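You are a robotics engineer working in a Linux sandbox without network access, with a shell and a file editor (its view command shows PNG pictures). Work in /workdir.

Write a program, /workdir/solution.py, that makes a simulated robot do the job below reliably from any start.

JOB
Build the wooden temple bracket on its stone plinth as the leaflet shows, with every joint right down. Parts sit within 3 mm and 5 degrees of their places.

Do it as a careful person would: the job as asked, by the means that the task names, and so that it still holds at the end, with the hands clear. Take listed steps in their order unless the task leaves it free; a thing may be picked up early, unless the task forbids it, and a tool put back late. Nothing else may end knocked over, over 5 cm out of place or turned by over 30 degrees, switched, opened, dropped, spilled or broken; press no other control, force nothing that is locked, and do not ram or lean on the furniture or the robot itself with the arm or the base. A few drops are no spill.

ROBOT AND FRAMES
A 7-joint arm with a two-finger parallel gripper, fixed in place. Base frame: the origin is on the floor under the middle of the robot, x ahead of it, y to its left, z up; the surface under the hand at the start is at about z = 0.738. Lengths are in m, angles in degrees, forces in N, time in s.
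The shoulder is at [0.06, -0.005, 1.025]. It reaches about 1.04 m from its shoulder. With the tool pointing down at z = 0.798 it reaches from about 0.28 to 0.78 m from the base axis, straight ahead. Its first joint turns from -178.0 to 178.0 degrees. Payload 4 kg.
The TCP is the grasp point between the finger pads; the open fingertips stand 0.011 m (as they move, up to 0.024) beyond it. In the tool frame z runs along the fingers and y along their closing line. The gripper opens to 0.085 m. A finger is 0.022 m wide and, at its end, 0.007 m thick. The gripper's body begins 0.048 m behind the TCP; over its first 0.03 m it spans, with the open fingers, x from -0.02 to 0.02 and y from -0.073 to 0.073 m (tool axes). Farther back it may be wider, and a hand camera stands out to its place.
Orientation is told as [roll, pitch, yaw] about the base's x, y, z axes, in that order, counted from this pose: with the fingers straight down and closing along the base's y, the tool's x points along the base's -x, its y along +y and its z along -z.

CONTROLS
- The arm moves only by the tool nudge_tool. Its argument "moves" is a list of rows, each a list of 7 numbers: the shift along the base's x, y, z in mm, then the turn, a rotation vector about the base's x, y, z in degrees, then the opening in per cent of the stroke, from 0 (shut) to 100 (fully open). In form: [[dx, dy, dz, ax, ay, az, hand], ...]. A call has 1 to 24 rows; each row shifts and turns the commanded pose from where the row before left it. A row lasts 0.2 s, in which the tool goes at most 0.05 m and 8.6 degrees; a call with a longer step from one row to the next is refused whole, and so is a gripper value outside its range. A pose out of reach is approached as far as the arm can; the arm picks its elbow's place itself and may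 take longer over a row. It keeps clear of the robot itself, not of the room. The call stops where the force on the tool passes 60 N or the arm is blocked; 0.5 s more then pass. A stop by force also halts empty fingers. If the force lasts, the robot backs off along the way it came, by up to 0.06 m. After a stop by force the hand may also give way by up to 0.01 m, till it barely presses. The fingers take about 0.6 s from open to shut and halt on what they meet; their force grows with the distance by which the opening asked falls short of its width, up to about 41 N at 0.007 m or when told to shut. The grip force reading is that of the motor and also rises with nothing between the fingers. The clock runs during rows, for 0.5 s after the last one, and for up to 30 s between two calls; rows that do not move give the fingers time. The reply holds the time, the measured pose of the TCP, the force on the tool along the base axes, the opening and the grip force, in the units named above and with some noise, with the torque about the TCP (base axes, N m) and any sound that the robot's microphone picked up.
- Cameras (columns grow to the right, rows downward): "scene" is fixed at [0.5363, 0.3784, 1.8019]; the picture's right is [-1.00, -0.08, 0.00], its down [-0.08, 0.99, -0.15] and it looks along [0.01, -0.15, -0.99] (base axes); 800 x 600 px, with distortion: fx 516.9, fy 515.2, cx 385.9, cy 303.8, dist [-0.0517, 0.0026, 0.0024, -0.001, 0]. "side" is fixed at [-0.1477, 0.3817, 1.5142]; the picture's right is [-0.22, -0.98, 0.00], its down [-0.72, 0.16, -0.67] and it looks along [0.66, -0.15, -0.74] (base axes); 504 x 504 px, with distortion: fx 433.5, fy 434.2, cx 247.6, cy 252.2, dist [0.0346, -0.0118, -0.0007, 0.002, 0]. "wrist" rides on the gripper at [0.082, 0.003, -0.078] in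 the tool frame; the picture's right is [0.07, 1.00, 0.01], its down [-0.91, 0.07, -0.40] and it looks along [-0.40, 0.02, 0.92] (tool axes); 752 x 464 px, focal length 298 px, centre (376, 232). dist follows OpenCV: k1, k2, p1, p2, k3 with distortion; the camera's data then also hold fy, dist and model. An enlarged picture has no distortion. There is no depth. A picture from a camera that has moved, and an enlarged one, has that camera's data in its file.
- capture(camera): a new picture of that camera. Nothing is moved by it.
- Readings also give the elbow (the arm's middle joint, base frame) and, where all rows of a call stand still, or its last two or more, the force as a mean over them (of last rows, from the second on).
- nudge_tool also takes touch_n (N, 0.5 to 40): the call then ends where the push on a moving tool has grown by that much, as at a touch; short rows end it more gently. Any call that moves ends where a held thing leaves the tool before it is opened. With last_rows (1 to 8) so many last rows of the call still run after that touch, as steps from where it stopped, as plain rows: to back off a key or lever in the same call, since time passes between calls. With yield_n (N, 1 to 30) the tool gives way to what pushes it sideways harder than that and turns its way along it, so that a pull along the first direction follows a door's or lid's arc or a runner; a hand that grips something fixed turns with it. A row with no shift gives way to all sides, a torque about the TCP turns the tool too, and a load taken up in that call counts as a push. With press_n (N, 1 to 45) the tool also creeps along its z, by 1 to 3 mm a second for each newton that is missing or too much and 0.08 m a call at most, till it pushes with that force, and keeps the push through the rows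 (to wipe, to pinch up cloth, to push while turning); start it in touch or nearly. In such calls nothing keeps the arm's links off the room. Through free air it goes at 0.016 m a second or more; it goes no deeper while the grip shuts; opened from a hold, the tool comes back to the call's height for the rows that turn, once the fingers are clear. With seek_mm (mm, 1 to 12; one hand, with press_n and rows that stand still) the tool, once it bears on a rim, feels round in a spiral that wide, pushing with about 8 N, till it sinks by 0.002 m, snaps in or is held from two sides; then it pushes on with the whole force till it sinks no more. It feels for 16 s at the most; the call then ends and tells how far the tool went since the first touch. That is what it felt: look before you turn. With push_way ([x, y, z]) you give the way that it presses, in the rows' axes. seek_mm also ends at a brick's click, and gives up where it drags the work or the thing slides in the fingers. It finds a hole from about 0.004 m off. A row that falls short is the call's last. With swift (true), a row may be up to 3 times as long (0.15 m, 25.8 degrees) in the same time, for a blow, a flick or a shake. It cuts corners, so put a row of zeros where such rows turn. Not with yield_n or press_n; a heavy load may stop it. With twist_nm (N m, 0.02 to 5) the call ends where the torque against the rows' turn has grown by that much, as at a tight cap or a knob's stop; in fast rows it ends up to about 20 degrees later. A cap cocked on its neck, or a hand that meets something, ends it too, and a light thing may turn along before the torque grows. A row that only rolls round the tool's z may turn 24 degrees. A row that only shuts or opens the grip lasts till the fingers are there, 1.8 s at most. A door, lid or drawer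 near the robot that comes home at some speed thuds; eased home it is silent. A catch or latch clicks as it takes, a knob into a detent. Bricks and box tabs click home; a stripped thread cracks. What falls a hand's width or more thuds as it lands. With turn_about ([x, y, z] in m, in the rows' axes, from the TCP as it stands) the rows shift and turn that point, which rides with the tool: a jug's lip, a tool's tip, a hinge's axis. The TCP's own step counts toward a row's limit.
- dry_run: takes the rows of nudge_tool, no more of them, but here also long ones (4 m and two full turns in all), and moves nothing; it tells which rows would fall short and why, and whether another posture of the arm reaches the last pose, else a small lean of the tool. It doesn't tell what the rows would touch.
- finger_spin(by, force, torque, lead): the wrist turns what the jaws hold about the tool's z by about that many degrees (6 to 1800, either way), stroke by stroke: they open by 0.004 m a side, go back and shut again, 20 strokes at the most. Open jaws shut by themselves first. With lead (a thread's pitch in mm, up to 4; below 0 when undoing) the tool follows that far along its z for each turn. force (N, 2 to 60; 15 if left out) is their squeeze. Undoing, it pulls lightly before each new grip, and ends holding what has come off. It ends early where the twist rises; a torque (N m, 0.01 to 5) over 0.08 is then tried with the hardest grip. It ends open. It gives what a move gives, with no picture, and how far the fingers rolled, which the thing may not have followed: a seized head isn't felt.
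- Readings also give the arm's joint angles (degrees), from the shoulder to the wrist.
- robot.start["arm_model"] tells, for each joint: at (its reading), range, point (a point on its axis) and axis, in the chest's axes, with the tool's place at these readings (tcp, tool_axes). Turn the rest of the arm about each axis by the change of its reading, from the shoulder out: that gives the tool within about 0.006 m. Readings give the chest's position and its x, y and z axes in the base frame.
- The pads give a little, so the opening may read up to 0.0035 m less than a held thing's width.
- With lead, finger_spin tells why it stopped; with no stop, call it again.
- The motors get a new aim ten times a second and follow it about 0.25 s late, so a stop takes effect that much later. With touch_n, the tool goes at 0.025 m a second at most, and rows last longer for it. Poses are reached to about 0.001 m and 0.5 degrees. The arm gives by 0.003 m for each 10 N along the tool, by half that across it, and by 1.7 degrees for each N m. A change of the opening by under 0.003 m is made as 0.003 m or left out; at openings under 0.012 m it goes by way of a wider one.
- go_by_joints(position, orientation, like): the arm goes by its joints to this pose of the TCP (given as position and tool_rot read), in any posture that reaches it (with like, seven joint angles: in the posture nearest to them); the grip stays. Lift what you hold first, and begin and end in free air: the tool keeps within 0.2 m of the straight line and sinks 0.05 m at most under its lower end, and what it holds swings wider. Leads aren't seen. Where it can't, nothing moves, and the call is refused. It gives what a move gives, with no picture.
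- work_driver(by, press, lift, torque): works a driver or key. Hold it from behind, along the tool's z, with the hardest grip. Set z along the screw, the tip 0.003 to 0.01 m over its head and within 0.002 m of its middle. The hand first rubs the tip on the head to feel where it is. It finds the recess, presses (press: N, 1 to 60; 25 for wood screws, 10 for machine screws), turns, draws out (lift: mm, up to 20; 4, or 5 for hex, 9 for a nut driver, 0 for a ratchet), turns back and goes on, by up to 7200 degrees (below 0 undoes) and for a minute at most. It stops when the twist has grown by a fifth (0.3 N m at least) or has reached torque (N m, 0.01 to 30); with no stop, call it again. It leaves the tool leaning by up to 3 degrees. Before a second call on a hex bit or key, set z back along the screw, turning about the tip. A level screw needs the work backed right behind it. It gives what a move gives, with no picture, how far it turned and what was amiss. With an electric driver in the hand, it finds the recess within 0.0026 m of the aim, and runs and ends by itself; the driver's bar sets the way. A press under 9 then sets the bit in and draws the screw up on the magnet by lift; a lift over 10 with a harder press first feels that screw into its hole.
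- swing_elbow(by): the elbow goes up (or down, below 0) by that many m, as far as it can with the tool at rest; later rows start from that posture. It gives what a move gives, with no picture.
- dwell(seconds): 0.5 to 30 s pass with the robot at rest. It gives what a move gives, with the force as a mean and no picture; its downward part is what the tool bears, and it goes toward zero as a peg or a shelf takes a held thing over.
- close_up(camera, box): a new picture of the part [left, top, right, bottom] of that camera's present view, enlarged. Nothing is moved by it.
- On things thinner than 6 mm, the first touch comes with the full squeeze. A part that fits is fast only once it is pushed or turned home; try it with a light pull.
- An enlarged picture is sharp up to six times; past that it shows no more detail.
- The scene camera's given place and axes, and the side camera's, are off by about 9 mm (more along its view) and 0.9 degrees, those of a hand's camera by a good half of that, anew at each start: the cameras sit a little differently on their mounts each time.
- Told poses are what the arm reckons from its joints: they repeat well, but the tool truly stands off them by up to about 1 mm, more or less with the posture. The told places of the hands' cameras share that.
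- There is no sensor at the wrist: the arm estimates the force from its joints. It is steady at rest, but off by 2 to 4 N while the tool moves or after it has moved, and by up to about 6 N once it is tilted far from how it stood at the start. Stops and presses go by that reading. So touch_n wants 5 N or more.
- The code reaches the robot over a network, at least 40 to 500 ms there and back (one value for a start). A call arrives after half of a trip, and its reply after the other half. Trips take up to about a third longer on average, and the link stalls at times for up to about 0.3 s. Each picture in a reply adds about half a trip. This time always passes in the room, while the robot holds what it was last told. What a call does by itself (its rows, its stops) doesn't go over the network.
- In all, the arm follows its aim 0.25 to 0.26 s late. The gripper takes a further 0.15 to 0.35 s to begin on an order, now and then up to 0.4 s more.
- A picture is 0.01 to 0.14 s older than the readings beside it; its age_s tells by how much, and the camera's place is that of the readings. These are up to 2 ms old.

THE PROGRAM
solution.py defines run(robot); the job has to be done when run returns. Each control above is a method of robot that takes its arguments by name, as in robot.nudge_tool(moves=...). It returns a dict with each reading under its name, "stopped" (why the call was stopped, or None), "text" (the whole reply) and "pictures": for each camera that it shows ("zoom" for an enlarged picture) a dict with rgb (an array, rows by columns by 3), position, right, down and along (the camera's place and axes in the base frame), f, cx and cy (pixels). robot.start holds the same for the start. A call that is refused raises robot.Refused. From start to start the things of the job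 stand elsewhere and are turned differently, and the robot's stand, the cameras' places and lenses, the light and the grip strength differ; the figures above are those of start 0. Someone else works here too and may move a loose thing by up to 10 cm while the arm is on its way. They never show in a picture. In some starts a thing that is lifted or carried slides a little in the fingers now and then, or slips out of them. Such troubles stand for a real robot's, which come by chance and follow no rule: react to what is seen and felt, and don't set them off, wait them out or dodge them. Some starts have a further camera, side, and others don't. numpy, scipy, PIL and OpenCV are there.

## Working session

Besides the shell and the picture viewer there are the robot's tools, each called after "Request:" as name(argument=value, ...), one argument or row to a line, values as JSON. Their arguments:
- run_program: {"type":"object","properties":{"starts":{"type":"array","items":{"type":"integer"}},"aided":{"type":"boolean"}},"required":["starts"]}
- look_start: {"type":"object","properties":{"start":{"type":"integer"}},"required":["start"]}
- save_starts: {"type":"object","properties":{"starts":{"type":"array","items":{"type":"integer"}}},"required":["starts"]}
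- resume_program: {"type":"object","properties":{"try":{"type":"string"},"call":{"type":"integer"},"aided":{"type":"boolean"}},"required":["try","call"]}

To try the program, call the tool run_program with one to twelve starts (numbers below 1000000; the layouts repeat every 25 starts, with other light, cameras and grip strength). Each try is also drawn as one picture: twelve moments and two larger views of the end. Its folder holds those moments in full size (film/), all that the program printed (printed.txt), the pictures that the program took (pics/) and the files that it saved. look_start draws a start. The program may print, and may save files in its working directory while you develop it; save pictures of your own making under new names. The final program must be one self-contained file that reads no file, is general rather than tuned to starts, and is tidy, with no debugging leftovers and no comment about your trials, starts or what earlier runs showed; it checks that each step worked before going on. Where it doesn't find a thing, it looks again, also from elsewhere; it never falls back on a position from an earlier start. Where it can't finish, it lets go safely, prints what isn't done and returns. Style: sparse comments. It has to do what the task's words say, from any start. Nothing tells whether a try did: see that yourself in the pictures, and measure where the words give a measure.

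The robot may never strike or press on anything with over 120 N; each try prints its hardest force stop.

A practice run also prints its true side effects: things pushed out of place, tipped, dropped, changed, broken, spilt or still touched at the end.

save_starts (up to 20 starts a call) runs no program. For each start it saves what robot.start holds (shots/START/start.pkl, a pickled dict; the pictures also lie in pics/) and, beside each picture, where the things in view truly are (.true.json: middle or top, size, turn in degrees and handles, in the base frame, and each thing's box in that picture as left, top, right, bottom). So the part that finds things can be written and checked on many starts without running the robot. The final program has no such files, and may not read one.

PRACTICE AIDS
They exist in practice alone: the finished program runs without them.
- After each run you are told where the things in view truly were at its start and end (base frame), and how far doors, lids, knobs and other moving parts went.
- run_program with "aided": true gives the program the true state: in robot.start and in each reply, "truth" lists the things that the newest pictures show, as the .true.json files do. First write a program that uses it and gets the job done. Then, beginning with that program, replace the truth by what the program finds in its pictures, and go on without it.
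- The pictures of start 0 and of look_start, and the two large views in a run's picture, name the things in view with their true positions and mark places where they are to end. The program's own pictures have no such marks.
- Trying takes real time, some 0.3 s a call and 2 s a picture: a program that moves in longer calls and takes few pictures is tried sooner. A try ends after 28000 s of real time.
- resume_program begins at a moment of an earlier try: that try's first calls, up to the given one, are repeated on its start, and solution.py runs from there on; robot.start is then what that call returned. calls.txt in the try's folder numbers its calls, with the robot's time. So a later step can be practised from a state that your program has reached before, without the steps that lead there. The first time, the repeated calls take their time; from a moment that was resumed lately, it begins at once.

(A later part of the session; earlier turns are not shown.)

```bash
cd /workdir && cat dev/build.sh && dev/build.sh final && python /tmp/unused.py; wc solution.py; grep -n -i "debug\|truth\|open(" solution.py | head; diff solution.py /tmp/final_051.py
```

```text
#!/bin/bash
# build.sh: debug build; build.sh final: DEBUG lines stripped
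cd /workdir
if [ "$1" = final ]; then cat src/[a-z]_*.py | grep -v DEBUG > solution.py; else cat src/[a-z]_*.py dev/x_state.py dev/x_debug.py "$@" > solution.py; fi
python -m py_compile solution.py && wc -l solution.py
2445 solution.py
unused def run
attr never read set()
columns 499 {'trace'}
columns 542 {'trace', 'world'}
  2445  14146 121449 solution.py
1938:        def in_open(shift, load=None):
1951:        if grasp.way[2] <= 0.97 and in_open(back, load) and not space.roofed(part.at(frame(back) @ part.pose)):
1955:        grasp.clear = space.roofed(part) and next((far for far in (hover, DRAW) if in_open(far * grasp.way)), None)
1958:            if (in_open(lift + shift, load) and not space.blocked(tool, grasp.width, 0.5, load, lift)
1924c1924
<         self.width, self.shut_in, self.takedowns, self.truings, self.swing = 0.0, None, 0, 0, 2.5
---
>         self.width, self.shut_in, self.takedowns, self.truings = 0.0, None, 0, 0
2231,2232c2231,2232
<     def remedy(self, *steps):
<         """The shift and turn of the top as a whole that brings the parts of these steps nearest to their places."""
---
>     def remedy(self):
>         """The shift and turn of the top as a whole that brings its outer parts nearest to their places."""
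2236,2237c2236
<         seats = [seat for seat in self.seats if seat.step in steps]
<         places, goals = [seat.part.centre for seat in seats], [self.nominal(seat).centre for seat in seats]
---
>         places, goals = zip(*((seat.part.centre, self.nominal(seat).centre) for seat in self.seats if seat.step >= 10))
2240,2241c2239,2240
<     def budge(self, seats, motion, swing=0.0):
<         """Moves the top by the first of these parts that can be gripped, by way of a swing round the column."""
---
>     def true_up(self):
>         """The play of the joints adds up, so the top is slid and turned back to its place by one of its long arms."""
2243c2242
<             if space.workable(grasp.tool, 50) is not None and space.workable(swung @ grasp.tool, 0) is not None:
---
>             if space.workable(grasp.tool, 50) is not None:
2247,2248c2246,2250
<         arm, swung = self.arm, about(self.plinth.centre, turn(swing * Z)) @ motion
<         for seat in seats:
---
>         def error(seat):
>             return max(self.offset(upper) for upper in self.seats if seat in upper.joints)
> 
>         arm, motion, self.truings, self.doubt = self.arm, self.remedy(), self.truings + 1, True
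>         for seat in sorted((seat for seat in self.seats if "long" in seat.kind), key=error, reverse=True):
2251d2252
<                 self.doubt = True
2254,2255d2254
<                     if swing:
<                         arm.follow([swung @ grasp.tool], pace=1, rest=2, touch_n=8)
2261,2275d2259
< 
<     def true_up(self):
<         """The play of the joints adds up, so the top is slid and turned back to its place by one of its long arms.
<         Beams that have slid round on the arms are first swung back so far that the arms stop at the end of the play."""
<         def error(seat):
<             return max(self.offset(upper) for upper in self.seats if seat in upper.joints)
< 
<         self.truings += 1
<         lead = turn_of(self.remedy(10))[2] - turn_of(self.remedy(11, 12))[2]
<         if abs(lead) > 1.6 and self.swing < 8:
<             self.swing += abs(lead)
<             self.budge(self.seats[-2:], self.remedy(11, 12), -np.sign(lead) * self.swing)
<         else:
<             arms = [seat for seat in self.seats if "long" in seat.kind]
<             self.budge(sorted(arms, key=error, reverse=True), self.remedy(10, 11, 12))
```

```bash
cd /workdir && rm -rf /tmp/src_056 && cp -r src /tmp/src_056 && cp solution.py /tmp/final_056.py && sed -n 2195,2445p solution.py
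```

```text
        part, view = self.sight(seat)
        return part.centre[2] - goal.centre[2] < 2.5 and self.match_tower(view, seat.joints, [part])

    def insert(self, seat):
        arm = self.arm
        for _ in range(3):
            self.approach(seat)
            seat.tries += 1
            if self.lower(seat, fan(np.zeros(3), [135 * seat.tries], [0.8 * (seat.tries > 2)])[0, :2]):
                break
            self.rise(seat.entry + 8, 4)
        else:
            self.doubt = True
            raise Trouble(f"the {seat.kind} does not go down")
        part, target = self.held.at(arm.pose @ self.held.pose), self.target(seat).pose
        arm.grip(arm.opening + 7)
        yaw = heading(nearest(alike(part), target)[:, 0])
        self.held, seat.part = None, part.at(frame(target[:3, 3]) @ turn(yaw * Z))
        self.rise(32, 10)
        self.check_seat(seat)

    def check_seat(self, seat):
        part = seat.part
        view = self.arm.look(part.bounds, border=8 if part.shape.is_bar else 25)
        if not (self.see_tower(view, [seat, *seat.joints]) and self.sits(part, [view])):
            self.doubt = True
            raise Trouble(f"the {seat.kind} does not sit right")
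        # One of a green beam's laps is behind the hand, so it takes a look from all round.
        self.doubt = seat.kind == "green beam"

    def offset(self, seat):
        return np.linalg.norm(seat.part.centre - self.nominal(seat).centre)

    def worst_offset(self):
        return max(map(self.offset, self.seats))

    def remedy(self, *steps):
        """The shift and turn of the top as a whole that brings the parts of these steps nearest to their places."""
        def motion(x):
            return frame((x[0], x[1], 0)) @ about(self.plinth.centre, turn(x[2] * Z))

        seats = [seat for seat in self.seats if seat.step in steps]
        places, goals = [seat.part.centre for seat in seats], [self.nominal(seat).centre for seat in seats]
        return motion(least_squares(lambda x: ((apply(motion(x), places) - goals) ** 2).sum(1), np.zeros(3)).x)

    def budge(self, seats, motion, swing=0.0):
        """Moves the top by the first of these parts that can be gripped, by way of a swing round the column."""
        def judge(grasp):
            if space.workable(grasp.tool, 50) is not None and space.workable(swung @ grasp.tool, 0) is not None:
                grasp.gap = space.room(grasp.tool, grasp.width, None, 500 * Z)
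            return grasp.gap and (8 / grasp.gap ** 2, None)

        arm, swung = self.arm, about(self.plinth.centre, turn(swing * Z)) @ motion
        for seat in seats:
            space = self.space(seat.part)
            if grasp := cheapest(grasps(seat.part), judge)[1]:
                self.doubt = True
                self.take_hold(grasp)
                try:
                    if swing:
                        arm.follow([swung @ grasp.tool], pace=1, rest=2, touch_n=8)
                    arm.home_in(motion @ grasp.tool, 0.5, pace=1)
                finally:
                    arm.grip(arm.opening + 8)
                    self.rise(50, 10)
                return

    def true_up(self):
        """The play of the joints adds up, so the top is slid and turned back to its place by one of its long arms.
        Beams that have slid round on the arms are first swung back so far that the arms stop at the end of the play."""
        def error(seat):
            return max(self.offset(upper) for upper in self.seats if seat in upper.joints)

        self.truings += 1
        lead = turn_of(self.remedy(10))[2] - turn_of(self.remedy(11, 12))[2]
        if abs(lead) > 1.6 and self.swing < 8:
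            self.swing += abs(lead)
            self.budge(self.seats[-2:], self.remedy(11, 12), -np.sign(lead) * self.swing)
        else:
            arms = [seat for seat in self.seats if "long" in seat.kind]
            self.budge(sorted(arms, key=error, reverse=True), self.remedy(10, 11, 12))

    def candidates(self, kind):
        return sorted((part for part in self.loose if part.kind == kind),
                      key=lambda part: np.linalg.norm((part.centre - self.plinth.centre)[:2]))

    def make_room(self):
        """Moves a part aside that the growing tower would shut in; tells whether there was one."""
        later = [seat for seat in self.seats if not seat.part]
        for k, seat in list(enumerate(later))[1:]:
            also = [self.nominal(other) for other in later[:k]]
            for part in self.candidates(seat.kind)[sum(p.kind == seat.kind for p in also):][:1]:
                space = self.space(part, also)
                if space.roofed(part) or not any(self.picking(space, g) and not g.draw for g in grasps(part)):
                    if self.stage(part, also):
                        return True
        self.rearranged = False
        return False

    def stage(self, part, also=()):
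        _, grasp, there = self.plan_staging(part, also)
        if grasp:
            self.doubt = self.is_aloft(part)
            self.pick(grasp)
            self.set_down(there)
        return bool(grasp)

    def plan_drag(self, part):
        space = self.space(part)
        spots = part.world(part.shape.spots[0][1])
        top = np.r_[part.centre[:2], spots[np.linalg.norm((spots - part.centre)[:, :2], axis=1) < 16, 2].max()]
        inward = heading(self.arm.shoulder - top)
        tools = [pointing(top, inward + yaw, pitch) @ frame((11 * (pitch > 0), 0, -fingertip(0)))
                 for pitch in (0, 20, 40, 55) for yaw in sorted(span(150, 30), key=abs)]
        tools = [tool for tool in tools if space.workable(tool, 30) is not None and not space.blocked(tool, 0, 1)]
        for length, way in itertools.product((35, 70, 120), sorted(span(165, 15), key=abs)):
            shift = fan(np.zeros(3), [inward + way], [length])[0]
            there = part.at(frame(shift) @ part.pose)
            if abs(way) > 45 and self.beyond(there.centre):
                continue
            if space.passage(envelope(part.kind, part.scale), part.pose, -2, shift):
                continue
            for tool in tools:
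                if space.workable(frame(shift) @ tool, 30) is not None and not space.blocked(tool, 0, 1, ray=shift):
                    if any(self.picking(space, grasp) for grasp in grasps(there, by_ends=True)):
                        return tool, shift
                    break
        return None

    def drag(self, part):
        """Draws a part that can't be gripped into the open, with the shut fingers on its top."""
        arm, plan = self.arm, self.plan_drag(part)
        if plan:
            tool, shift = plan
            self.travel(raised(tool, 25), 0)
            arm.follow([raised(tool, -6)], pace=3, touch_n=7)
            arm.follow([arm.aim] * 6 + [frame(shift) @ arm.aim], pace=5, press_n=8, push_way=[0, 0, -1])
            arm.aim = arm.pose
            self.rise(30, 10)
            self.lose(part)
        return bool(plan)

    def handle(self, part, seat):
        """Seats a part, or else brings it a step nearer to that; tells whether there was a way."""
        if self.buried(part):
            return False
        grasp = part.kind == seat.kind and not self.is_aloft(part) and self.plan_direct(part, seat)[1]
        if not grasp:
            return self.stage(part)
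        self.pick(grasp)
        self.insert(seat)
        return True

    def uncover(self):
        """Takes the tower down, a part at a time, till the one that it shuts in can be moved into the open."""
        top = [seat for seat in self.seats if seat.part][-1]
        rest = [self.nominal(seat) for seat in self.seats if seat is top or not seat.part]
        if self.stage(self.shut_in, rest):
            return
        part, self.shut_in = self.shut_in, None
        if top.step > 3 and not self.buried(top.part):
            self.loose.append(top.part)
            top.part, self.takedowns, self.rearranged = None, self.takedowns + 1, True
            if self.stage(self.loose[-1], rest):
                self.shut_in = part
            self.count_in()

    def work_towards(self, seat):
        wanted = self.candidates(seat.kind)
        fallen = sorted((part for part in self.loose if not self.is_ready(part)), key=lambda part: -part.centre[2])
        neighbours = (other for part in wanted for other in self.loose if gap_between(part, other) < 16)
        if not (any(self.handle(part, seat) for part in fallen)
                or self.rearranged and self.make_room()
                or any(self.handle(part, seat) for part in wanted if part not in fallen)
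                or any(self.stage(other) for other in neighbours if other not in wanted + fallen)
                or any(self.drag(part) for part in wanted + fallen if not self.is_aloft(part))):
            near = [part for part in wanted if np.linalg.norm(part.centre - self.plinth.centre) < 250]
            seat.misses += bool(near)
            if near and seat.misses in (2, 4):
                self.shut_in = near[0]
                return
            for part in wanted:
                self.lose(part)
            self.hints.append(self.plinth.centre)
            raise Trouble(f"no {seat.kind} can be {'got at' if wanted else 'found'}")

    def put_aside(self):
        grasp = Grasp(self.held.at(self.arm.pose @ self.held.pose), self.arm.pose, self.width, 0, 0)
        for attitude in grasp.attitudes():
            for there in self.free_spots(self.space(), grasp, attitude):
                return self.set_down(there)
        raise Trouble(f"there is no room to put the {self.held.kind} down")

    def free_hand(self):
        if self.held:
            self.arm.follow([], rest=4)
            if self.arm.opening > 4:
                return self.put_aside()
            self.hints.append(apply(self.arm.pose, self.held.centre))
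            self.held = None

    def recover(self):
        self.free_hand()
        if self.doubt:
            self.check_tower()
        if self.hints or self.searching:
            self.find_missing()

    def withdraw(self):
        arm = self.arm
        for _ in range(2):
                self.free_hand()
        if self.held:
            arm.follow([raised(arm.aim, self.table - arm.aim[2, 3])], pace=5, touch_n=7)
            arm.grip(arm.opening + 10)
            self.held = None
            self.rise(60, 10)
            self.travel(self.lookout(45), STROKE)

    def build(self):
        record, stalled, reason = (0, 0), 0, None
        while stalled < PATIENCE:
            seat = next((seat for seat in self.seats if not seat.part), None)
            try:
                if self.area is None:
                    self.survey()
                elif self.held or self.doubt or self.hints or self.searching:
                    self.recover()
                elif self.shut_in in self.loose:
                    self.uncover()
                elif seat:
                    self.work_towards(seat)
                elif self.truings < len(SLACKS) and self.worst_offset() > SLACKS[self.truings]:
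                    self.true_up()
                else:
                    break
            except Exception as trouble:
                reason = trouble
            progress = self.takedowns, len(self.tower)
            record, stalled = (progress, 0) if progress > record else (record, stalled + 1)
        self.withdraw()
        if left := [f"{seat.kind} (step {seat.step})" for seat in self.seats if not seat.part]:
            print(f"Not done: {', '.join(left)}. The last trouble: {reason}.")
        elif self.worst_offset() > 3:
            print(f"Not done: a part sits {self.worst_offset():.1f} mm off its place.")


def run(robot):
    Builder(Arm(robot)).build()
```

Request:
run_program(
  starts=[127,128,129,130,131,132,133,134,135,136,137,138],
)

```text
start 127: the program ran to its end; ended at 938 s after 439 calls; force stops 0; side effects: none; picture: runs/056_start127/film.png
truly, at the start (base frame, m): stone plinth middle [0.512, 0.416, 0.757], turned -89.0 degrees; round column middle [0.622, 0.288, 0.764], turned -147.0 degrees; large cross block middle [0.447, 0.215, 0.748], turned 112.0 degrees; short blue arm middle [0.368, 0.294, 0.748], turned -49.0 degrees; short green arm middle [0.172, 0.475, 0.748], turned 0.0 degrees; grooved block middle [0.263, 0.393, 0.743], turned 48.0 degrees; grooved block middle [0.798, 0.152, 0.743], turned -163.0 degrees; grooved block middle [0.697, 0.384, 0.743], turned -60.0 degrees; grooved block middle [0.692, 0.322, 0.743], turned 93.0 degrees; small cross block middle [0.652, 0.201, 0.743], turned 117.0 degrees; long blue arm middle [0.372, 0.529, 0.748], turned -131.0 degrees; long green arm middle [0.356, 0.61, 0.748], turned 53.0 degrees; grooved block middle [0.696, 0.063, 0.743], turned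 -175.0 degrees; grooved block middle [0.742, 0.109, 0.743], turned 93.0 degrees; grooved block middle [0.524, 0.158, 0.743], turned -176.0 degrees; grooved block middle [0.633, 0.353, 0.743], turned -97.0 degrees
truly, at the end (base frame, m): stone plinth middle [0.512, 0.416, 0.757], turned -89.0 degrees; round column middle [0.513, 0.416, 0.797], turned 91.0 degrees; large cross block middle [0.513, 0.417, 0.832], turned 0.0 degrees; short blue arm middle [0.513, 0.417, 0.849], turned 90.0 degrees; short green arm middle [0.513, 0.417, 0.849], turned -179.0 degrees; grooved block middle [0.472, 0.416, 0.868], turned -179.0 degrees; grooved block middle [0.594, 0.417, 0.903], turned -89.0 degrees; grooved block middle [0.513, 0.458, 0.868], turned -89.0 degrees; grooved block middle [0.555, 0.417, 0.868], turned 1.0 degrees; small cross block middle [0.514, 0.416, 0.868], turned 1.0 degrees; long blue arm middle [0.514, 0.416, 0.884], turned -90.0 degrees; long green arm middle [0.514, 0.416, 0.884], turned -179.0 degrees; grooved block middle [0.434, 0.415, 0.903], turned -88.0 degrees; grooved block middle [0.513, 0.496, 0.903], turned -179.0 degrees; grooved block middle [0.515, 0.336, 0.903], turned -179.0 degrees; grooved block middle [0.514, 0.375, 0.868], turned -89.0 degrees

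start 128: the program ran to its end; ended at 959 s after 502 calls; force stops 0; side effects: none; picture: runs/056_start128/film.png
truly, at the start (base frame, m): stone plinth middle [0.56, 0.227, 0.773], turned -49.0 degrees; round column middle [0.637, 0.137, 0.781], turned 164.0 degrees; large cross block middle [0.824, 0.167, 0.763], turned -7.0 degrees; short blue arm middle [0.308, 0.316, 0.763], turned -38.0 degrees; short green arm middle [0.463, 0.11, 0.763], turned 120.0 degrees; grooved block middle [0.707, -0.034, 0.758], turned -171.0 degrees; grooved block middle [0.785, -0.033, 0.758], turned 46.0 degrees; grooved block middle [0.832, -0.061, 0.758], turned 39.0 degrees; grooved block middle [0.679, 0.377, 0.758], turned 77.0 degrees; small cross block middle [0.804, 0.084, 0.758], turned 10.0 degrees; long blue arm middle [0.563, 0.365, 0.763], turned 35.0 degrees; long green arm middle [0.529, 0.438, 0.763], turned -127.0 degrees; grooved block middle [0.681, 0.184, 0.758], turned 64.0 degrees; grooved block middle [0.708, 0.323, 0.758], turned 102.0 degrees; grooved block middle [0.629, -0.063, 0.758], turned 120.0 degrees; grooved block middle [0.578, 0.012, 0.758], turned -157.0 degrees
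truly, at the end (base frame, m): stone plinth middle [0.56, 0.227, 0.773], turned -49.0 degrees; round column middle [0.56, 0.228, 0.817], turned 41.0 degrees; large cross block middle [0.56, 0.229, 0.856], turned 41.0 degrees; short blue arm middle [0.56, 0.229, 0.876], turned 131.0 degrees; short green arm middle [0.561, 0.229, 0.876], turned -139.0 degrees; grooved block middle [0.502, 0.295, 0.935], turned -138.0 degrees; grooved block middle [0.627, 0.287, 0.935], turned 131.0 degrees; grooved block middle [0.494, 0.17, 0.935], turned 131.0 degrees; grooved block middle [0.595, 0.259, 0.896], turned 41.0 degrees; small cross block middle [0.561, 0.229, 0.896], turned 41.0 degrees; long blue arm middle [0.561, 0.228, 0.914], turned -49.0 degrees; long green arm middle [0.561, 0.229, 0.914], turned 41.0 degrees; grooved block middle [0.591, 0.194, 0.896], turned 131.0 degrees; grooved block middle [0.53, 0.263, 0.896], turned -49.0 degrees; grooved block middle [0.619, 0.162, 0.935], turned -139.0 degrees; grooved block middle [0.526, 0.198, 0.896], turned 41.0 degrees

start 129: the program ran to its end; ended at 966 s after 441 calls; force stops 0; side effects: none; picture: runs/056_start129/film.png
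truly, at the start (base frame, m): stone plinth middle [0.516, 0.271, 0.764], turned -161.0 degrees; round column middle [0.62, 0.417, 0.771], turned -22.0 degrees; large cross block middle [0.69, 0.151, 0.755], turned -64.0 degrees; short blue arm middle [0.208, 0.548, 0.755], turned -56.0 degrees; short green arm middle [0.309, 0.431, 0.755], turned -40.0 degrees; grooved block middle [0.778, 0.345, 0.749], turned -92.0 degrees; grooved block middle [0.368, 0.356, 0.749], turned 104.0 degrees; grooved block middle [0.67, 0.04, 0.749], turned 175.0 degrees; grooved block middle [0.627, 0.106, 0.749], turned 110.0 degrees; small cross block middle [0.494, 0.381, 0.749], turned 103.0 degrees; long blue arm middle [0.524, 0.498, 0.755], turned -133.0 degrees; long green arm middle [0.435, 0.485, 0.755], turned 49.0 degrees; grooved block middle [0.617, 0.311, 0.749], turned -171.0 degrees; grooved block middle [0.811, 0.08, 0.749], turned -161.0 degrees; grooved block middle [0.698, 0.418, 0.749], turned -154.0 degrees; grooved block middle [0.763, 0.226, 0.749], turned 86.0 degrees
truly, at the end (base frame, m): stone plinth middle [0.516, 0.271, 0.764], turned -161.0 degrees; round column middle [0.516, 0.271, 0.805], turned -71.0 degrees; large cross block middle [0.516, 0.271, 0.842], turned -161.0 degrees; short blue arm middle [0.516, 0.271, 0.86], turned 19.0 degrees; short green arm middle [0.516, 0.271, 0.86], turned 109.0 degrees; grooved block middle [0.595, 0.299, 0.916], turned -71.0 degrees; grooved block middle [0.557, 0.286, 0.879], turned -161.0 degrees; grooved block middle [0.542, 0.192, 0.916], turned 19.0 degrees; grooved block middle [0.53, 0.23, 0.879], turned -71.0 degrees; small cross block middle [0.516, 0.271, 0.879], turned -161.0 degrees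; long blue arm middle [0.516, 0.271, 0.897], turned -161.0 degrees; long green arm middle [0.516, 0.271, 0.897], turned 108.0 degrees; grooved block middle [0.475, 0.257, 0.879], turned -161.0 degrees; grooved block middle [0.49, 0.35, 0.916], turned -161.0 degrees; grooved block middle [0.502, 0.312, 0.879], turned -71.0 degrees; grooved block middle [0.438, 0.244, 0.916], turned 109.0 degrees

start 130: the program ran to its end; ended at 737 s after 428 calls; force stops 0; side effects: none; picture: runs/056_start130/film.png
truly, at the start (base frame, m): stone plinth middle [0.558, 0.377, 0.775], turned -14.0 degrees; round column middle [0.614, 0.115, 0.783], turned 0.0 degrees; large cross block middle [0.718, 0.352, 0.766], turned 37.0 degrees; short blue arm middle [0.352, 0.319, 0.766], turned 140.0 degrees; short green arm middle [0.169, 0.378, 0.766], turned 150.0 degrees; grooved block middle [0.398, 0.229, 0.76], turned 123.0 degrees; grooved block middle [0.693, 0.124, 0.76], turned -49.0 degrees; grooved block middle [0.679, 0.057, 0.76], turned -47.0 degrees; grooved block middle [0.526, 0.083, 0.76], turned 26.0 degrees; small cross block middle [0.547, 0.198, 0.76], turned 80.0 degrees; long blue arm middle [0.336, 0.515, 0.766], turned 57.0 degrees; long green arm middle [0.23, 0.566, 0.766], turned 45.0 degrees; grooved block middle [0.752, 0.212, 0.76], turned 114.0 degrees; grooved block middle [0.474, 0.218, 0.76], turned -78.0 degrees; grooved block middle [0.791, 0.101, 0.76], turned 28.0 degrees; grooved block middle [0.651, 0.278, 0.76], turned -63.0 degrees
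truly, at the end (base frame, m): stone plinth middle [0.558, 0.377, 0.775], turned -14.0 degrees; round column middle [0.558, 0.377, 0.82], turned -14.0 degrees; large cross block middle [0.558, 0.377, 0.859], turned 75.0 degrees; short blue arm middle [0.558, 0.377, 0.878], turned -14.0 degrees; short green arm middle [0.558, 0.377, 0.878], turned -104.0 degrees; grooved block middle [0.57, 0.422, 0.899], turned -105.0 degrees; grooved block middle [0.644, 0.355, 0.938], turned -105.0 degrees; grooved block middle [0.579, 0.463, 0.938], turned 165.0 degrees; grooved block middle [0.472, 0.4, 0.938], turned -104.0 degrees; small cross block middle [0.558, 0.377, 0.899], turned -15.0 degrees; long blue arm middle [0.558, 0.377, 0.917], turned -15.0 degrees; long green arm middle [0.558, 0.377, 0.917], turned -104.0 degrees; grooved block middle [0.546, 0.332, 0.899], turned 76.0 degrees; grooved block middle [0.513, 0.389, 0.899], turned -15.0 degrees; grooved block middle [0.536, 0.291, 0.938], turned 166.0 degrees; grooved block middle [0.603, 0.365, 0.899], turned 165.0 degrees

start 131: the program ran to its end; ended at 821 s after 483 calls; force stops 0; side effects: none; picture: runs/056_start131/film.png
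truly, at the start (base frame, m): stone plinth middle [0.645, 0.318, 0.765], turned -50.0 degrees; round column middle [0.468, 0.193, 0.772], turned -144.0 degrees; large cross block middle [0.56, 0.212, 0.756], turned 75.0 degrees; short blue arm middle [0.323, 0.258, 0.756], turned -33.0 degrees; short green arm middle [0.208, 0.377, 0.756], turned -42.0 degrees; grooved block middle [0.444, 0.312, 0.751], turned 179.0 degrees; grooved block middle [0.732, -0.039, 0.751], turned -3.0 degrees; grooved block middle [0.686, 0.063, 0.751], turned -21.0 degrees; grooved block middle [0.542, 0.082, 0.751], turned 153.0 degrees; small cross block middle [0.496, 0.128, 0.751], turned -71.0 degrees; long blue arm middle [0.386, 0.573, 0.756], turned -140.0 degrees; long green arm middle [0.355, 0.319, 0.756], turned -39.0 degrees; grooved block middle [0.776, -0.065, 0.751], turned -122.0 degrees; grooved block middle [0.728, 0.149, 0.751], turned 133.0 degrees; grooved block middle [0.733, -0.116, 0.751], turned 62.0 degrees; grooved block middle [0.895, 0.238, 0.751], turned 101.0 degrees
truly, at the end (base frame, m): stone plinth middle [0.645, 0.318, 0.765], turned -50.0 degrees; round column middle [0.645, 0.318, 0.805], turned 131.0 degrees; large cross block middle [0.646, 0.318, 0.841], turned -49.0 degrees; short blue arm middle [0.646, 0.318, 0.859], turned 131.0 degrees; short green arm middle [0.646, 0.318, 0.859], turned 41.0 degrees; grooved block middle [0.618, 0.35, 0.877], turned -49.0 degrees; grooved block middle [0.593, 0.379, 0.913], turned 41.0 degrees; grooved block middle [0.614, 0.29, 0.877], turned 41.0 degrees; grooved block middle [0.678, 0.346, 0.877], turned -139.0 degrees; small cross block middle [0.646, 0.318, 0.877], turned -139.0 degrees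; long blue arm middle [0.646, 0.318, 0.894], turned 131.0 degrees; long green arm middle [0.645, 0.318, 0.894], turned 41.0 degrees; grooved block middle [0.706, 0.371, 0.913], turned -49.0 degrees; grooved block middle [0.673, 0.286, 0.877], turned 131.0 degrees; grooved block middle [0.585, 0.264, 0.913], turned 131.0 degrees; grooved block middle [0.699, 0.257, 0.913], turned 41.0 degrees

start 132: the program ran to its end; ended at 651 s after 415 calls; force stops 0; side effects: none; picture: runs/056_start132/film.png
truly, at the start (base frame, m): stone plinth middle [0.622, 0.314, 0.755], turned -18.0 degrees; round column middle [0.503, 0.174, 0.761], turned 168.0 degrees; large cross block middle [0.788, 0.16, 0.746], turned 114.0 degrees; short blue arm middle [0.351, 0.244, 0.746], turned -49.0 degrees; short green arm middle [0.253, 0.373, 0.746], turned -73.0 degrees; grooved block middle [0.845, 0.269, 0.741], turned 14.0 degrees; grooved block middle [0.793, -0.038, 0.741], turned 157.0 degrees; grooved block middle [0.866, 0.088, 0.741], turned 80.0 degrees; grooved block middle [0.601, 0.054, 0.741], turned -131.0 degrees; small cross block middle [0.505, 0.291, 0.741], turned -64.0 degrees; long blue arm middle [0.343, 0.546, 0.746], turned -137.0 degrees; long green arm middle [0.299, 0.562, 0.746], turned 38.0 degrees; grooved block middle [0.646, 0.124, 0.741], turned -69.0 degrees; grooved block middle [0.735, 0.251, 0.741], turned 22.0 degrees; grooved block middle [0.66, 0.015, 0.741], turned -42.0 degrees; grooved block middle [0.648, 0.185, 0.741], turned -173.0 degrees
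truly, at the end (base frame, m): stone plinth middle [0.622, 0.314, 0.755], turned -18.0 degrees; round column middle [0.622, 0.315, 0.794], turned 72.0 degrees; large cross block middle [0.622, 0.315, 0.828], turned 162.0 degrees; short blue arm middle [0.622, 0.315, 0.845], turned -18.0 degrees; short green arm middle [0.622, 0.315, 0.845], turned 72.0 degrees; grooved block middle [0.609, 0.276, 0.862], turned 72.0 degrees; grooved block middle [0.597, 0.241, 0.897], turned 162.0 degrees; grooved block middle [0.647, 0.389, 0.897], turned 162.0 degrees; grooved block middle [0.695, 0.291, 0.897], turned 72.0 degrees; small cross block middle [0.622, 0.315, 0.862], turned -108.0 degrees; long blue arm middle [0.622, 0.315, 0.879], turned 162.0 degrees; long green arm middle [0.622, 0.315, 0.879], turned -108.0 degrees; grooved block middle [0.634, 0.353, 0.862], turned 71.0 degrees; grooved block middle [0.661, 0.302, 0.862], turned -18.0 degrees; grooved block middle [0.547, 0.339, 0.897], turned 72.0 degrees; grooved block middle [0.583, 0.328, 0.862], turned -18.0 degrees

start 133: the program ran to its end; ended at 762 s after 437 calls; force stops 0; side effects: none; picture: runs/056_start133/film.png
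truly, at the start (base frame, m): stone plinth middle [0.571, 0.159, 0.762], turned -176.0 degrees; round column middle [0.685, 0.15, 0.769], turned -138.0 degrees; large cross block middle [0.709, -0.087, 0.753], turned -26.0 degrees; short blue arm middle [0.452, 0.474, 0.753], turned 81.0 degrees; short green arm middle [0.458, 0.332, 0.753], turned -106.0 degrees; grooved block middle [0.516, 0.004, 0.747], turned 57.0 degrees; grooved block middle [0.552, -0.157, 0.747], turned 27.0 degrees; grooved block middle [0.412, -0.252, 0.747], turned 128.0 degrees; grooved block middle [0.661, -0.193, 0.747], turned -51.0 degrees; small cross block middle [0.432, 0.047, 0.747], turned 23.0 degrees; long blue arm middle [0.657, 0.458, 0.753], turned -14.0 degrees; long green arm middle [0.691, 0.311, 0.753], turned -13.0 degrees; grooved block middle [0.627, -0.078, 0.747], turned -47.0 degrees; grooved block middle [0.643, 0.014, 0.747], turned -159.0 degrees; grooved block middle [0.562, 0.046, 0.747], turned -107.0 degrees; grooved block middle [0.444, 0.231, 0.747], turned -136.0 degrees
truly, at the end (base frame, m): stone plinth middle [0.571, 0.159, 0.762], turned -176.0 degrees; round column middle [0.571, 0.158, 0.805], turned 94.0 degrees; large cross block middle [0.57, 0.158, 0.843], turned 4.0 degrees; short blue arm middle [0.571, 0.158, 0.862], turned 5.0 degrees; short green arm middle [0.57, 0.158, 0.862], turned 95.0 degrees; grooved block middle [0.566, 0.203, 0.881], turned -85.0 degrees; grooved block middle [0.656, 0.166, 0.919], turned -86.0 degrees; grooved block middle [0.563, 0.244, 0.919], turned 4.0 degrees; grooved block middle [0.578, 0.073, 0.919], turned -176.0 degrees; small cross block middle [0.57, 0.158, 0.881], turned -85.0 degrees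; long blue arm middle [0.57, 0.159, 0.899], turned 5.0 degrees; long green arm middle [0.57, 0.159, 0.899], turned 95.0 degrees; grooved block middle [0.485, 0.151, 0.919], turned 94.0 degrees; grooved block middle [0.575, 0.113, 0.882], turned 95.0 degrees; grooved block middle [0.526, 0.155, 0.882], turned -175.0 degrees; grooved block middle [0.615, 0.162, 0.882], turned 5.0 degrees

start 134: the program ran to its end; ended at 772 s after 422 calls; force stops 0; side effects: none; picture: runs/056_start134/film.png
truly, at the start (base frame, m): stone plinth middle [0.432, 0.208, 0.762], turned 169.0 degrees; round column middle [0.767, 0.255, 0.77], turned 49.0 degrees; large cross block middle [0.633, 0.004, 0.753], turned -114.0 degrees; short blue arm middle [0.533, 0.409, 0.753], turned 69.0 degrees; short green arm middle [0.21, 0.322, 0.753], turned 122.0 degrees; grooved block middle [0.299, 0.176, 0.747], turned -28.0 degrees; grooved block middle [0.535, 0.036, 0.747], turned 55.0 degrees; grooved block middle [0.63, -0.087, 0.747], turned 138.0 degrees; grooved block middle [0.606, 0.238, 0.747], turned 71.0 degrees; small cross block middle [0.466, 0.02, 0.747], turned 154.0 degrees; long blue arm middle [0.382, 0.414, 0.753], turned 44.0 degrees; long green arm middle [0.336, 0.305, 0.753], turned 43.0 degrees; grooved block middle [0.562, 0.321, 0.747], turned -52.0 degrees; grooved block middle [0.735, -0.002, 0.747], turned 107.0 degrees; grooved block middle [0.739, 0.154, 0.747], turned -129.0 degrees; grooved block middle [0.589, 0.159, 0.747], turned 56.0 degrees
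truly, at the end (base frame, m): stone plinth middle [0.432, 0.208, 0.762], turned 169.0 degrees; round column middle [0.432, 0.207, 0.807], turned 79.0 degrees; large cross block middle [0.432, 0.207, 0.846], turned 79.0 degrees; short blue arm middle [0.432, 0.208, 0.865], turned -10.0 degrees; short green arm middle [0.432, 0.208, 0.865], turned -100.0 degrees; grooved block middle [0.386, 0.216, 0.886], turned -10.0 degrees; grooved block middle [0.345, 0.223, 0.925], turned -100.0 degrees; grooved block middle [0.416, 0.12, 0.925], turned -11.0 degrees; grooved block middle [0.44, 0.253, 0.886], turned -100.0 degrees; small cross block middle [0.432, 0.208, 0.886], turned -10.0 degrees; long blue arm middle [0.432, 0.208, 0.904], turned -10.0 degrees; long green arm middle [0.432, 0.208, 0.904], turned 80.0 degrees; grooved block middle [0.423, 0.162, 0.886], turned 80.0 degrees; grooved block middle [0.447, 0.295, 0.925], turned 170.0 degrees; grooved block middle [0.519, 0.192, 0.925], turned -100.0 degrees; grooved block middle [0.478, 0.2, 0.886], turned 170.0 degrees

start 135: the program ran to its end; ended at 940 s after 527 calls; force stops 0; side effects: none; picture: runs/056_start135/film.png
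truly, at the start (base frame, m): stone plinth middle [0.538, 0.29, 0.757], turned 180.0 degrees; round column middle [0.344, 0.206, 0.764], turned 54.0 degrees; large cross block middle [0.637, 0.027, 0.747], turned -153.0 degrees; short blue arm middle [0.322, 0.622, 0.748], turned -77.0 degrees; short green arm middle [0.315, 0.342, 0.747], turned -86.0 degrees; grooved block middle [0.592, -0.073, 0.742], turned 105.0 degrees; grooved block middle [0.721, 0.081, 0.742], turned -37.0 degrees; grooved block middle [0.453, -0.044, 0.742], turned 40.0 degrees; grooved block middle [0.577, 0.169, 0.742], turned 130.0 degrees; small cross block middle [0.592, 0.109, 0.742], turned 10.0 degrees; long blue arm middle [0.516, 0.577, 0.748], turned -179.0 degrees; long green arm middle [0.42, 0.474, 0.747], turned -9.0 degrees; grooved block middle [0.718, 0.155, 0.742], turned 54.0 degrees; grooved block middle [0.495, 0.052, 0.742], turned -6.0 degrees; grooved block middle [0.41, 0.096, 0.742], turned -46.0 degrees; grooved block middle [0.517, 0.144, 0.742], turned 147.0 degrees
truly, at the end (base frame, m): stone plinth middle [0.538, 0.29, 0.757], turned 180.0 degrees; round column middle [0.539, 0.29, 0.799], turned -90.0 degrees; large cross block middle [0.539, 0.29, 0.837], turned 0.0 degrees; short blue arm middle [0.539, 0.29, 0.856], turned 180.0 degrees; short green arm middle [0.539, 0.29, 0.856], turned 89.0 degrees; grooved block middle [0.54, 0.376, 0.913], turned 179.0 degrees; grooved block middle [0.625, 0.29, 0.913], turned -90.0 degrees; grooved block middle [0.538, 0.206, 0.913], turned -1.0 degrees; grooved block middle [0.495, 0.291, 0.875], turned 180.0 degrees; small cross block middle [0.539, 0.29, 0.875], turned -90.0 degrees; long blue arm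 middle [0.54, 0.291, 0.893], turned 180.0 degrees; long green arm middle [0.539, 0.291, 0.893], turned 89.0 degrees; grooved block middle [0.539, 0.245, 0.875], turned -90.0 degrees; grooved block middle [0.455, 0.291, 0.913], turned 90.0 degrees; grooved block middle [0.54, 0.334, 0.875], turned 89.0 degrees; grooved block middle [0.584, 0.29, 0.875], turned 180.0 degrees

start 136: the program ran to its end; ended at 771 s after 447 calls; force stops 0; side effects: none; picture: runs/056_start136/film.png
truly, at the start (base frame, m): stone plinth middle [0.605, 0.215, 0.765], turned -29.0 degrees; round column middle [0.696, -0.146, 0.772], turned 66.0 degrees; large cross block middle [0.517, 0.121, 0.756], turned 80.0 degrees; short blue arm middle [0.263, 0.557, 0.756], turned -134.0 degrees; short green arm middle [0.16, 0.39, 0.756], turned 131.0 degrees; grooved block middle [0.796, 0.036, 0.751], turned -117.0 degrees; grooved block middle [0.31, 0.254, 0.751], turned -73.0 degrees; grooved block middle [0.714, -0.013, 0.751], turned -42.0 degrees; grooved block middle [0.578, 0.064, 0.751], turned -115.0 degrees; small cross block middle [0.663, 0.025, 0.751], turned -103.0 degrees; long blue arm middle [0.529, 0.308, 0.756], turned 57.0 degrees; long green arm middle [0.409, 0.417, 0.756], turned 50.0 degrees; grooved block middle [0.791, -0.032, 0.751], turned -10.0 degrees; grooved block middle [0.473, 0.011, 0.751], turned -99.0 degrees; grooved block middle [0.63, -0.052, 0.751], turned -103.0 degrees; grooved block middle [0.412, 0.073, 0.751], turned 4.0 degrees
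truly, at the end (base frame, m): stone plinth middle [0.605, 0.215, 0.765], turned -29.0 degrees; round column middle [0.605, 0.215, 0.806], turned 151.0 degrees; large cross block middle [0.605, 0.216, 0.842], turned -28.0 degrees; short blue arm middle [0.605, 0.215, 0.86], turned -28.0 degrees; short green arm middle [0.605, 0.216, 0.86], turned -118.0 degrees; grooved block middle [0.677, 0.176, 0.914], turned -118.0 degrees; grooved block middle [0.644, 0.287, 0.914], turned 151.0 degrees; grooved block middle [0.585, 0.178, 0.879], turned 62.0 degrees; grooved block middle [0.643, 0.195, 0.879], turned -29.0 degrees; small cross block middle [0.605, 0.215, 0.879], turned 151.0 degrees; long blue arm middle [0.605, 0.215, 0.895], turned 151.0 degrees; long green arm middle [0.605, 0.215, 0.895], turned 62.0 degrees; grooved block middle [0.566, 0.143, 0.914], turned -29.0 degrees; grooved block middle [0.626, 0.253, 0.879], turned 62.0 degrees; grooved block middle [0.533, 0.255, 0.914], turned -118.0 degrees; grooved block middle [0.568, 0.236, 0.879], turned 151.0 degrees

start 137: the program ran to its end; ended at 1143 s after 613 calls; force stops 0; side effects: none; picture: runs/056_start137/film.png
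truly, at the start (base frame, m): stone plinth middle [0.569, 0.363, 0.769], turned 151.0 degrees; round column middle [0.639, 0.474, 0.776], turned -14.0 degrees; large cross block middle [0.766, 0.369, 0.759], turned -136.0 degrees; short blue arm middle [0.142, 0.564, 0.759], turned -62.0 degrees; short green arm middle [0.247, 0.437, 0.759], turned 114.0 degrees; grooved block middle [0.502, 0.205, 0.754], turned 150.0 degrees; grooved block middle [0.618, 0.149, 0.754], turned 18.0 degrees; grooved block middle [0.645, 0.233, 0.754], turned 71.0 degrees; grooved block middle [0.727, 0.237, 0.754], turned -7.0 degrees; small cross block middle [0.451, 0.405, 0.754], turned 34.0 degrees; long blue arm middle [0.225, 0.562, 0.759], turned -51.0 degrees; long green arm middle [0.411, 0.494, 0.759], turned 45.0 degrees; grooved block middle [0.566, 0.12, 0.754], turned -39.0 degrees; grooved block middle [0.492, 0.496, 0.754], turned -4.0 degrees; grooved block middle [0.815, 0.285, 0.754], turned 141.0 degrees; grooved block middle [0.645, 0.03, 0.754], turned -93.0 degrees
truly, at the end (base frame, m): stone plinth middle [0.569, 0.363, 0.769], turned 151.0 degrees; round column middle [0.569, 0.362, 0.812], turned -28.0 degrees; large cross block middle [0.569, 0.362, 0.85], turned -118.0 degrees; short blue arm middle [0.569, 0.362, 0.869], turned -28.0 degrees; short green arm middle [0.569, 0.362, 0.869], turned -118.0 degrees; grooved block middle [0.548, 0.322, 0.889], turned -118.0 degrees; grooved block middle [0.494, 0.402, 0.927], turned 62.0 degrees; grooved block middle [0.529, 0.383, 0.889], turned 152.0 degrees; grooved block middle [0.59, 0.402, 0.889], turned 62.0 degrees; small cross block middle [0.569, 0.362, 0.889], turned 152.0 degrees; long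 blue arm middle [0.569, 0.362, 0.907], turned 152.0 degrees; long green arm middle [0.569, 0.361, 0.907], turned -118.0 degrees; grooved block middle [0.645, 0.32, 0.927], turned 62.0 degrees; grooved block middle [0.609, 0.341, 0.889], turned -28.0 degrees; grooved block middle [0.529, 0.285, 0.927], turned 151.0 degrees; grooved block middle [0.609, 0.437, 0.927], turned -28.0 degrees

start 138: the program ran to its end; ended at 869 s after 449 calls; force stops 0; side effects: none; picture: runs/056_start138/film.png
truly, at the start (base frame, m): stone plinth middle [0.553, 0.311, 0.76], turned 58.0 degrees; round column middle [0.774, -0.076, 0.768], turned -35.0 degrees; large cross block middle [0.569, 0.134, 0.751], turned -165.0 degrees; short blue arm middle [0.351, 0.294, 0.751], turned 126.0 degrees; short green arm middle [0.252, 0.442, 0.751], turned -176.0 degrees; grooved block middle [0.565, 0.025, 0.746], turned 86.0 degrees; grooved block middle [0.488, 0.15, 0.746], turned 66.0 degrees; grooved block middle [0.741, 0.002, 0.746], turned -65.0 degrees; grooved block middle [0.636, 0.205, 0.746], turned 179.0 degrees; small cross block middle [0.665, -0.042, 0.746], turned 163.0 degrees; long blue arm middle [0.478, 0.469, 0.751], turned -146.0 degrees; long green arm middle [0.438, 0.516, 0.751], turned 48.0 degrees; grooved block middle [0.905, 0.164, 0.746], turned 16.0 degrees; grooved block middle [0.673, 0.067, 0.746], turned 164.0 degrees; grooved block middle [0.732, 0.169, 0.746], turned -130.0 degrees; grooved block middle [0.823, 0.118, 0.746], turned 8.0 degrees
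truly, at the end (base frame, m): stone plinth middle [0.553, 0.311, 0.76], turned 58.0 degrees; round column middle [0.553, 0.311, 0.803], turned 58.0 degrees; large cross block middle [0.553, 0.311, 0.841], turned 148.0 degrees; short blue arm middle [0.553, 0.311, 0.86], turned -121.0 degrees; short green arm middle [0.553, 0.31, 0.86], turned -32.0 degrees; grooved block middle [0.597, 0.384, 0.918], turned 149.0 degrees; grooved block middle [0.529, 0.272, 0.88], turned -121.0 degrees; grooved block middle [0.48, 0.356, 0.918], turned -122.0 degrees; grooved block middle [0.576, 0.349, 0.88], turned 59.0 degrees; small cross block middle [0.553, 0.31, 0.88], turned 59.0 degrees; long blue arm middle [0.553, 0.31, 0.898], turned -121.0 degrees; long green arm middle [0.553, 0.31, 0.898], turned -32.0 degrees; grooved block middle [0.626, 0.264, 0.918], turned 58.0 degrees; grooved block middle [0.592, 0.286, 0.88], turned 148.0 degrees; grooved block middle [0.515, 0.334, 0.88], turned 148.0 degrees; grooved block middle [0.508, 0.236, 0.918], turned -32.0 degrees
```

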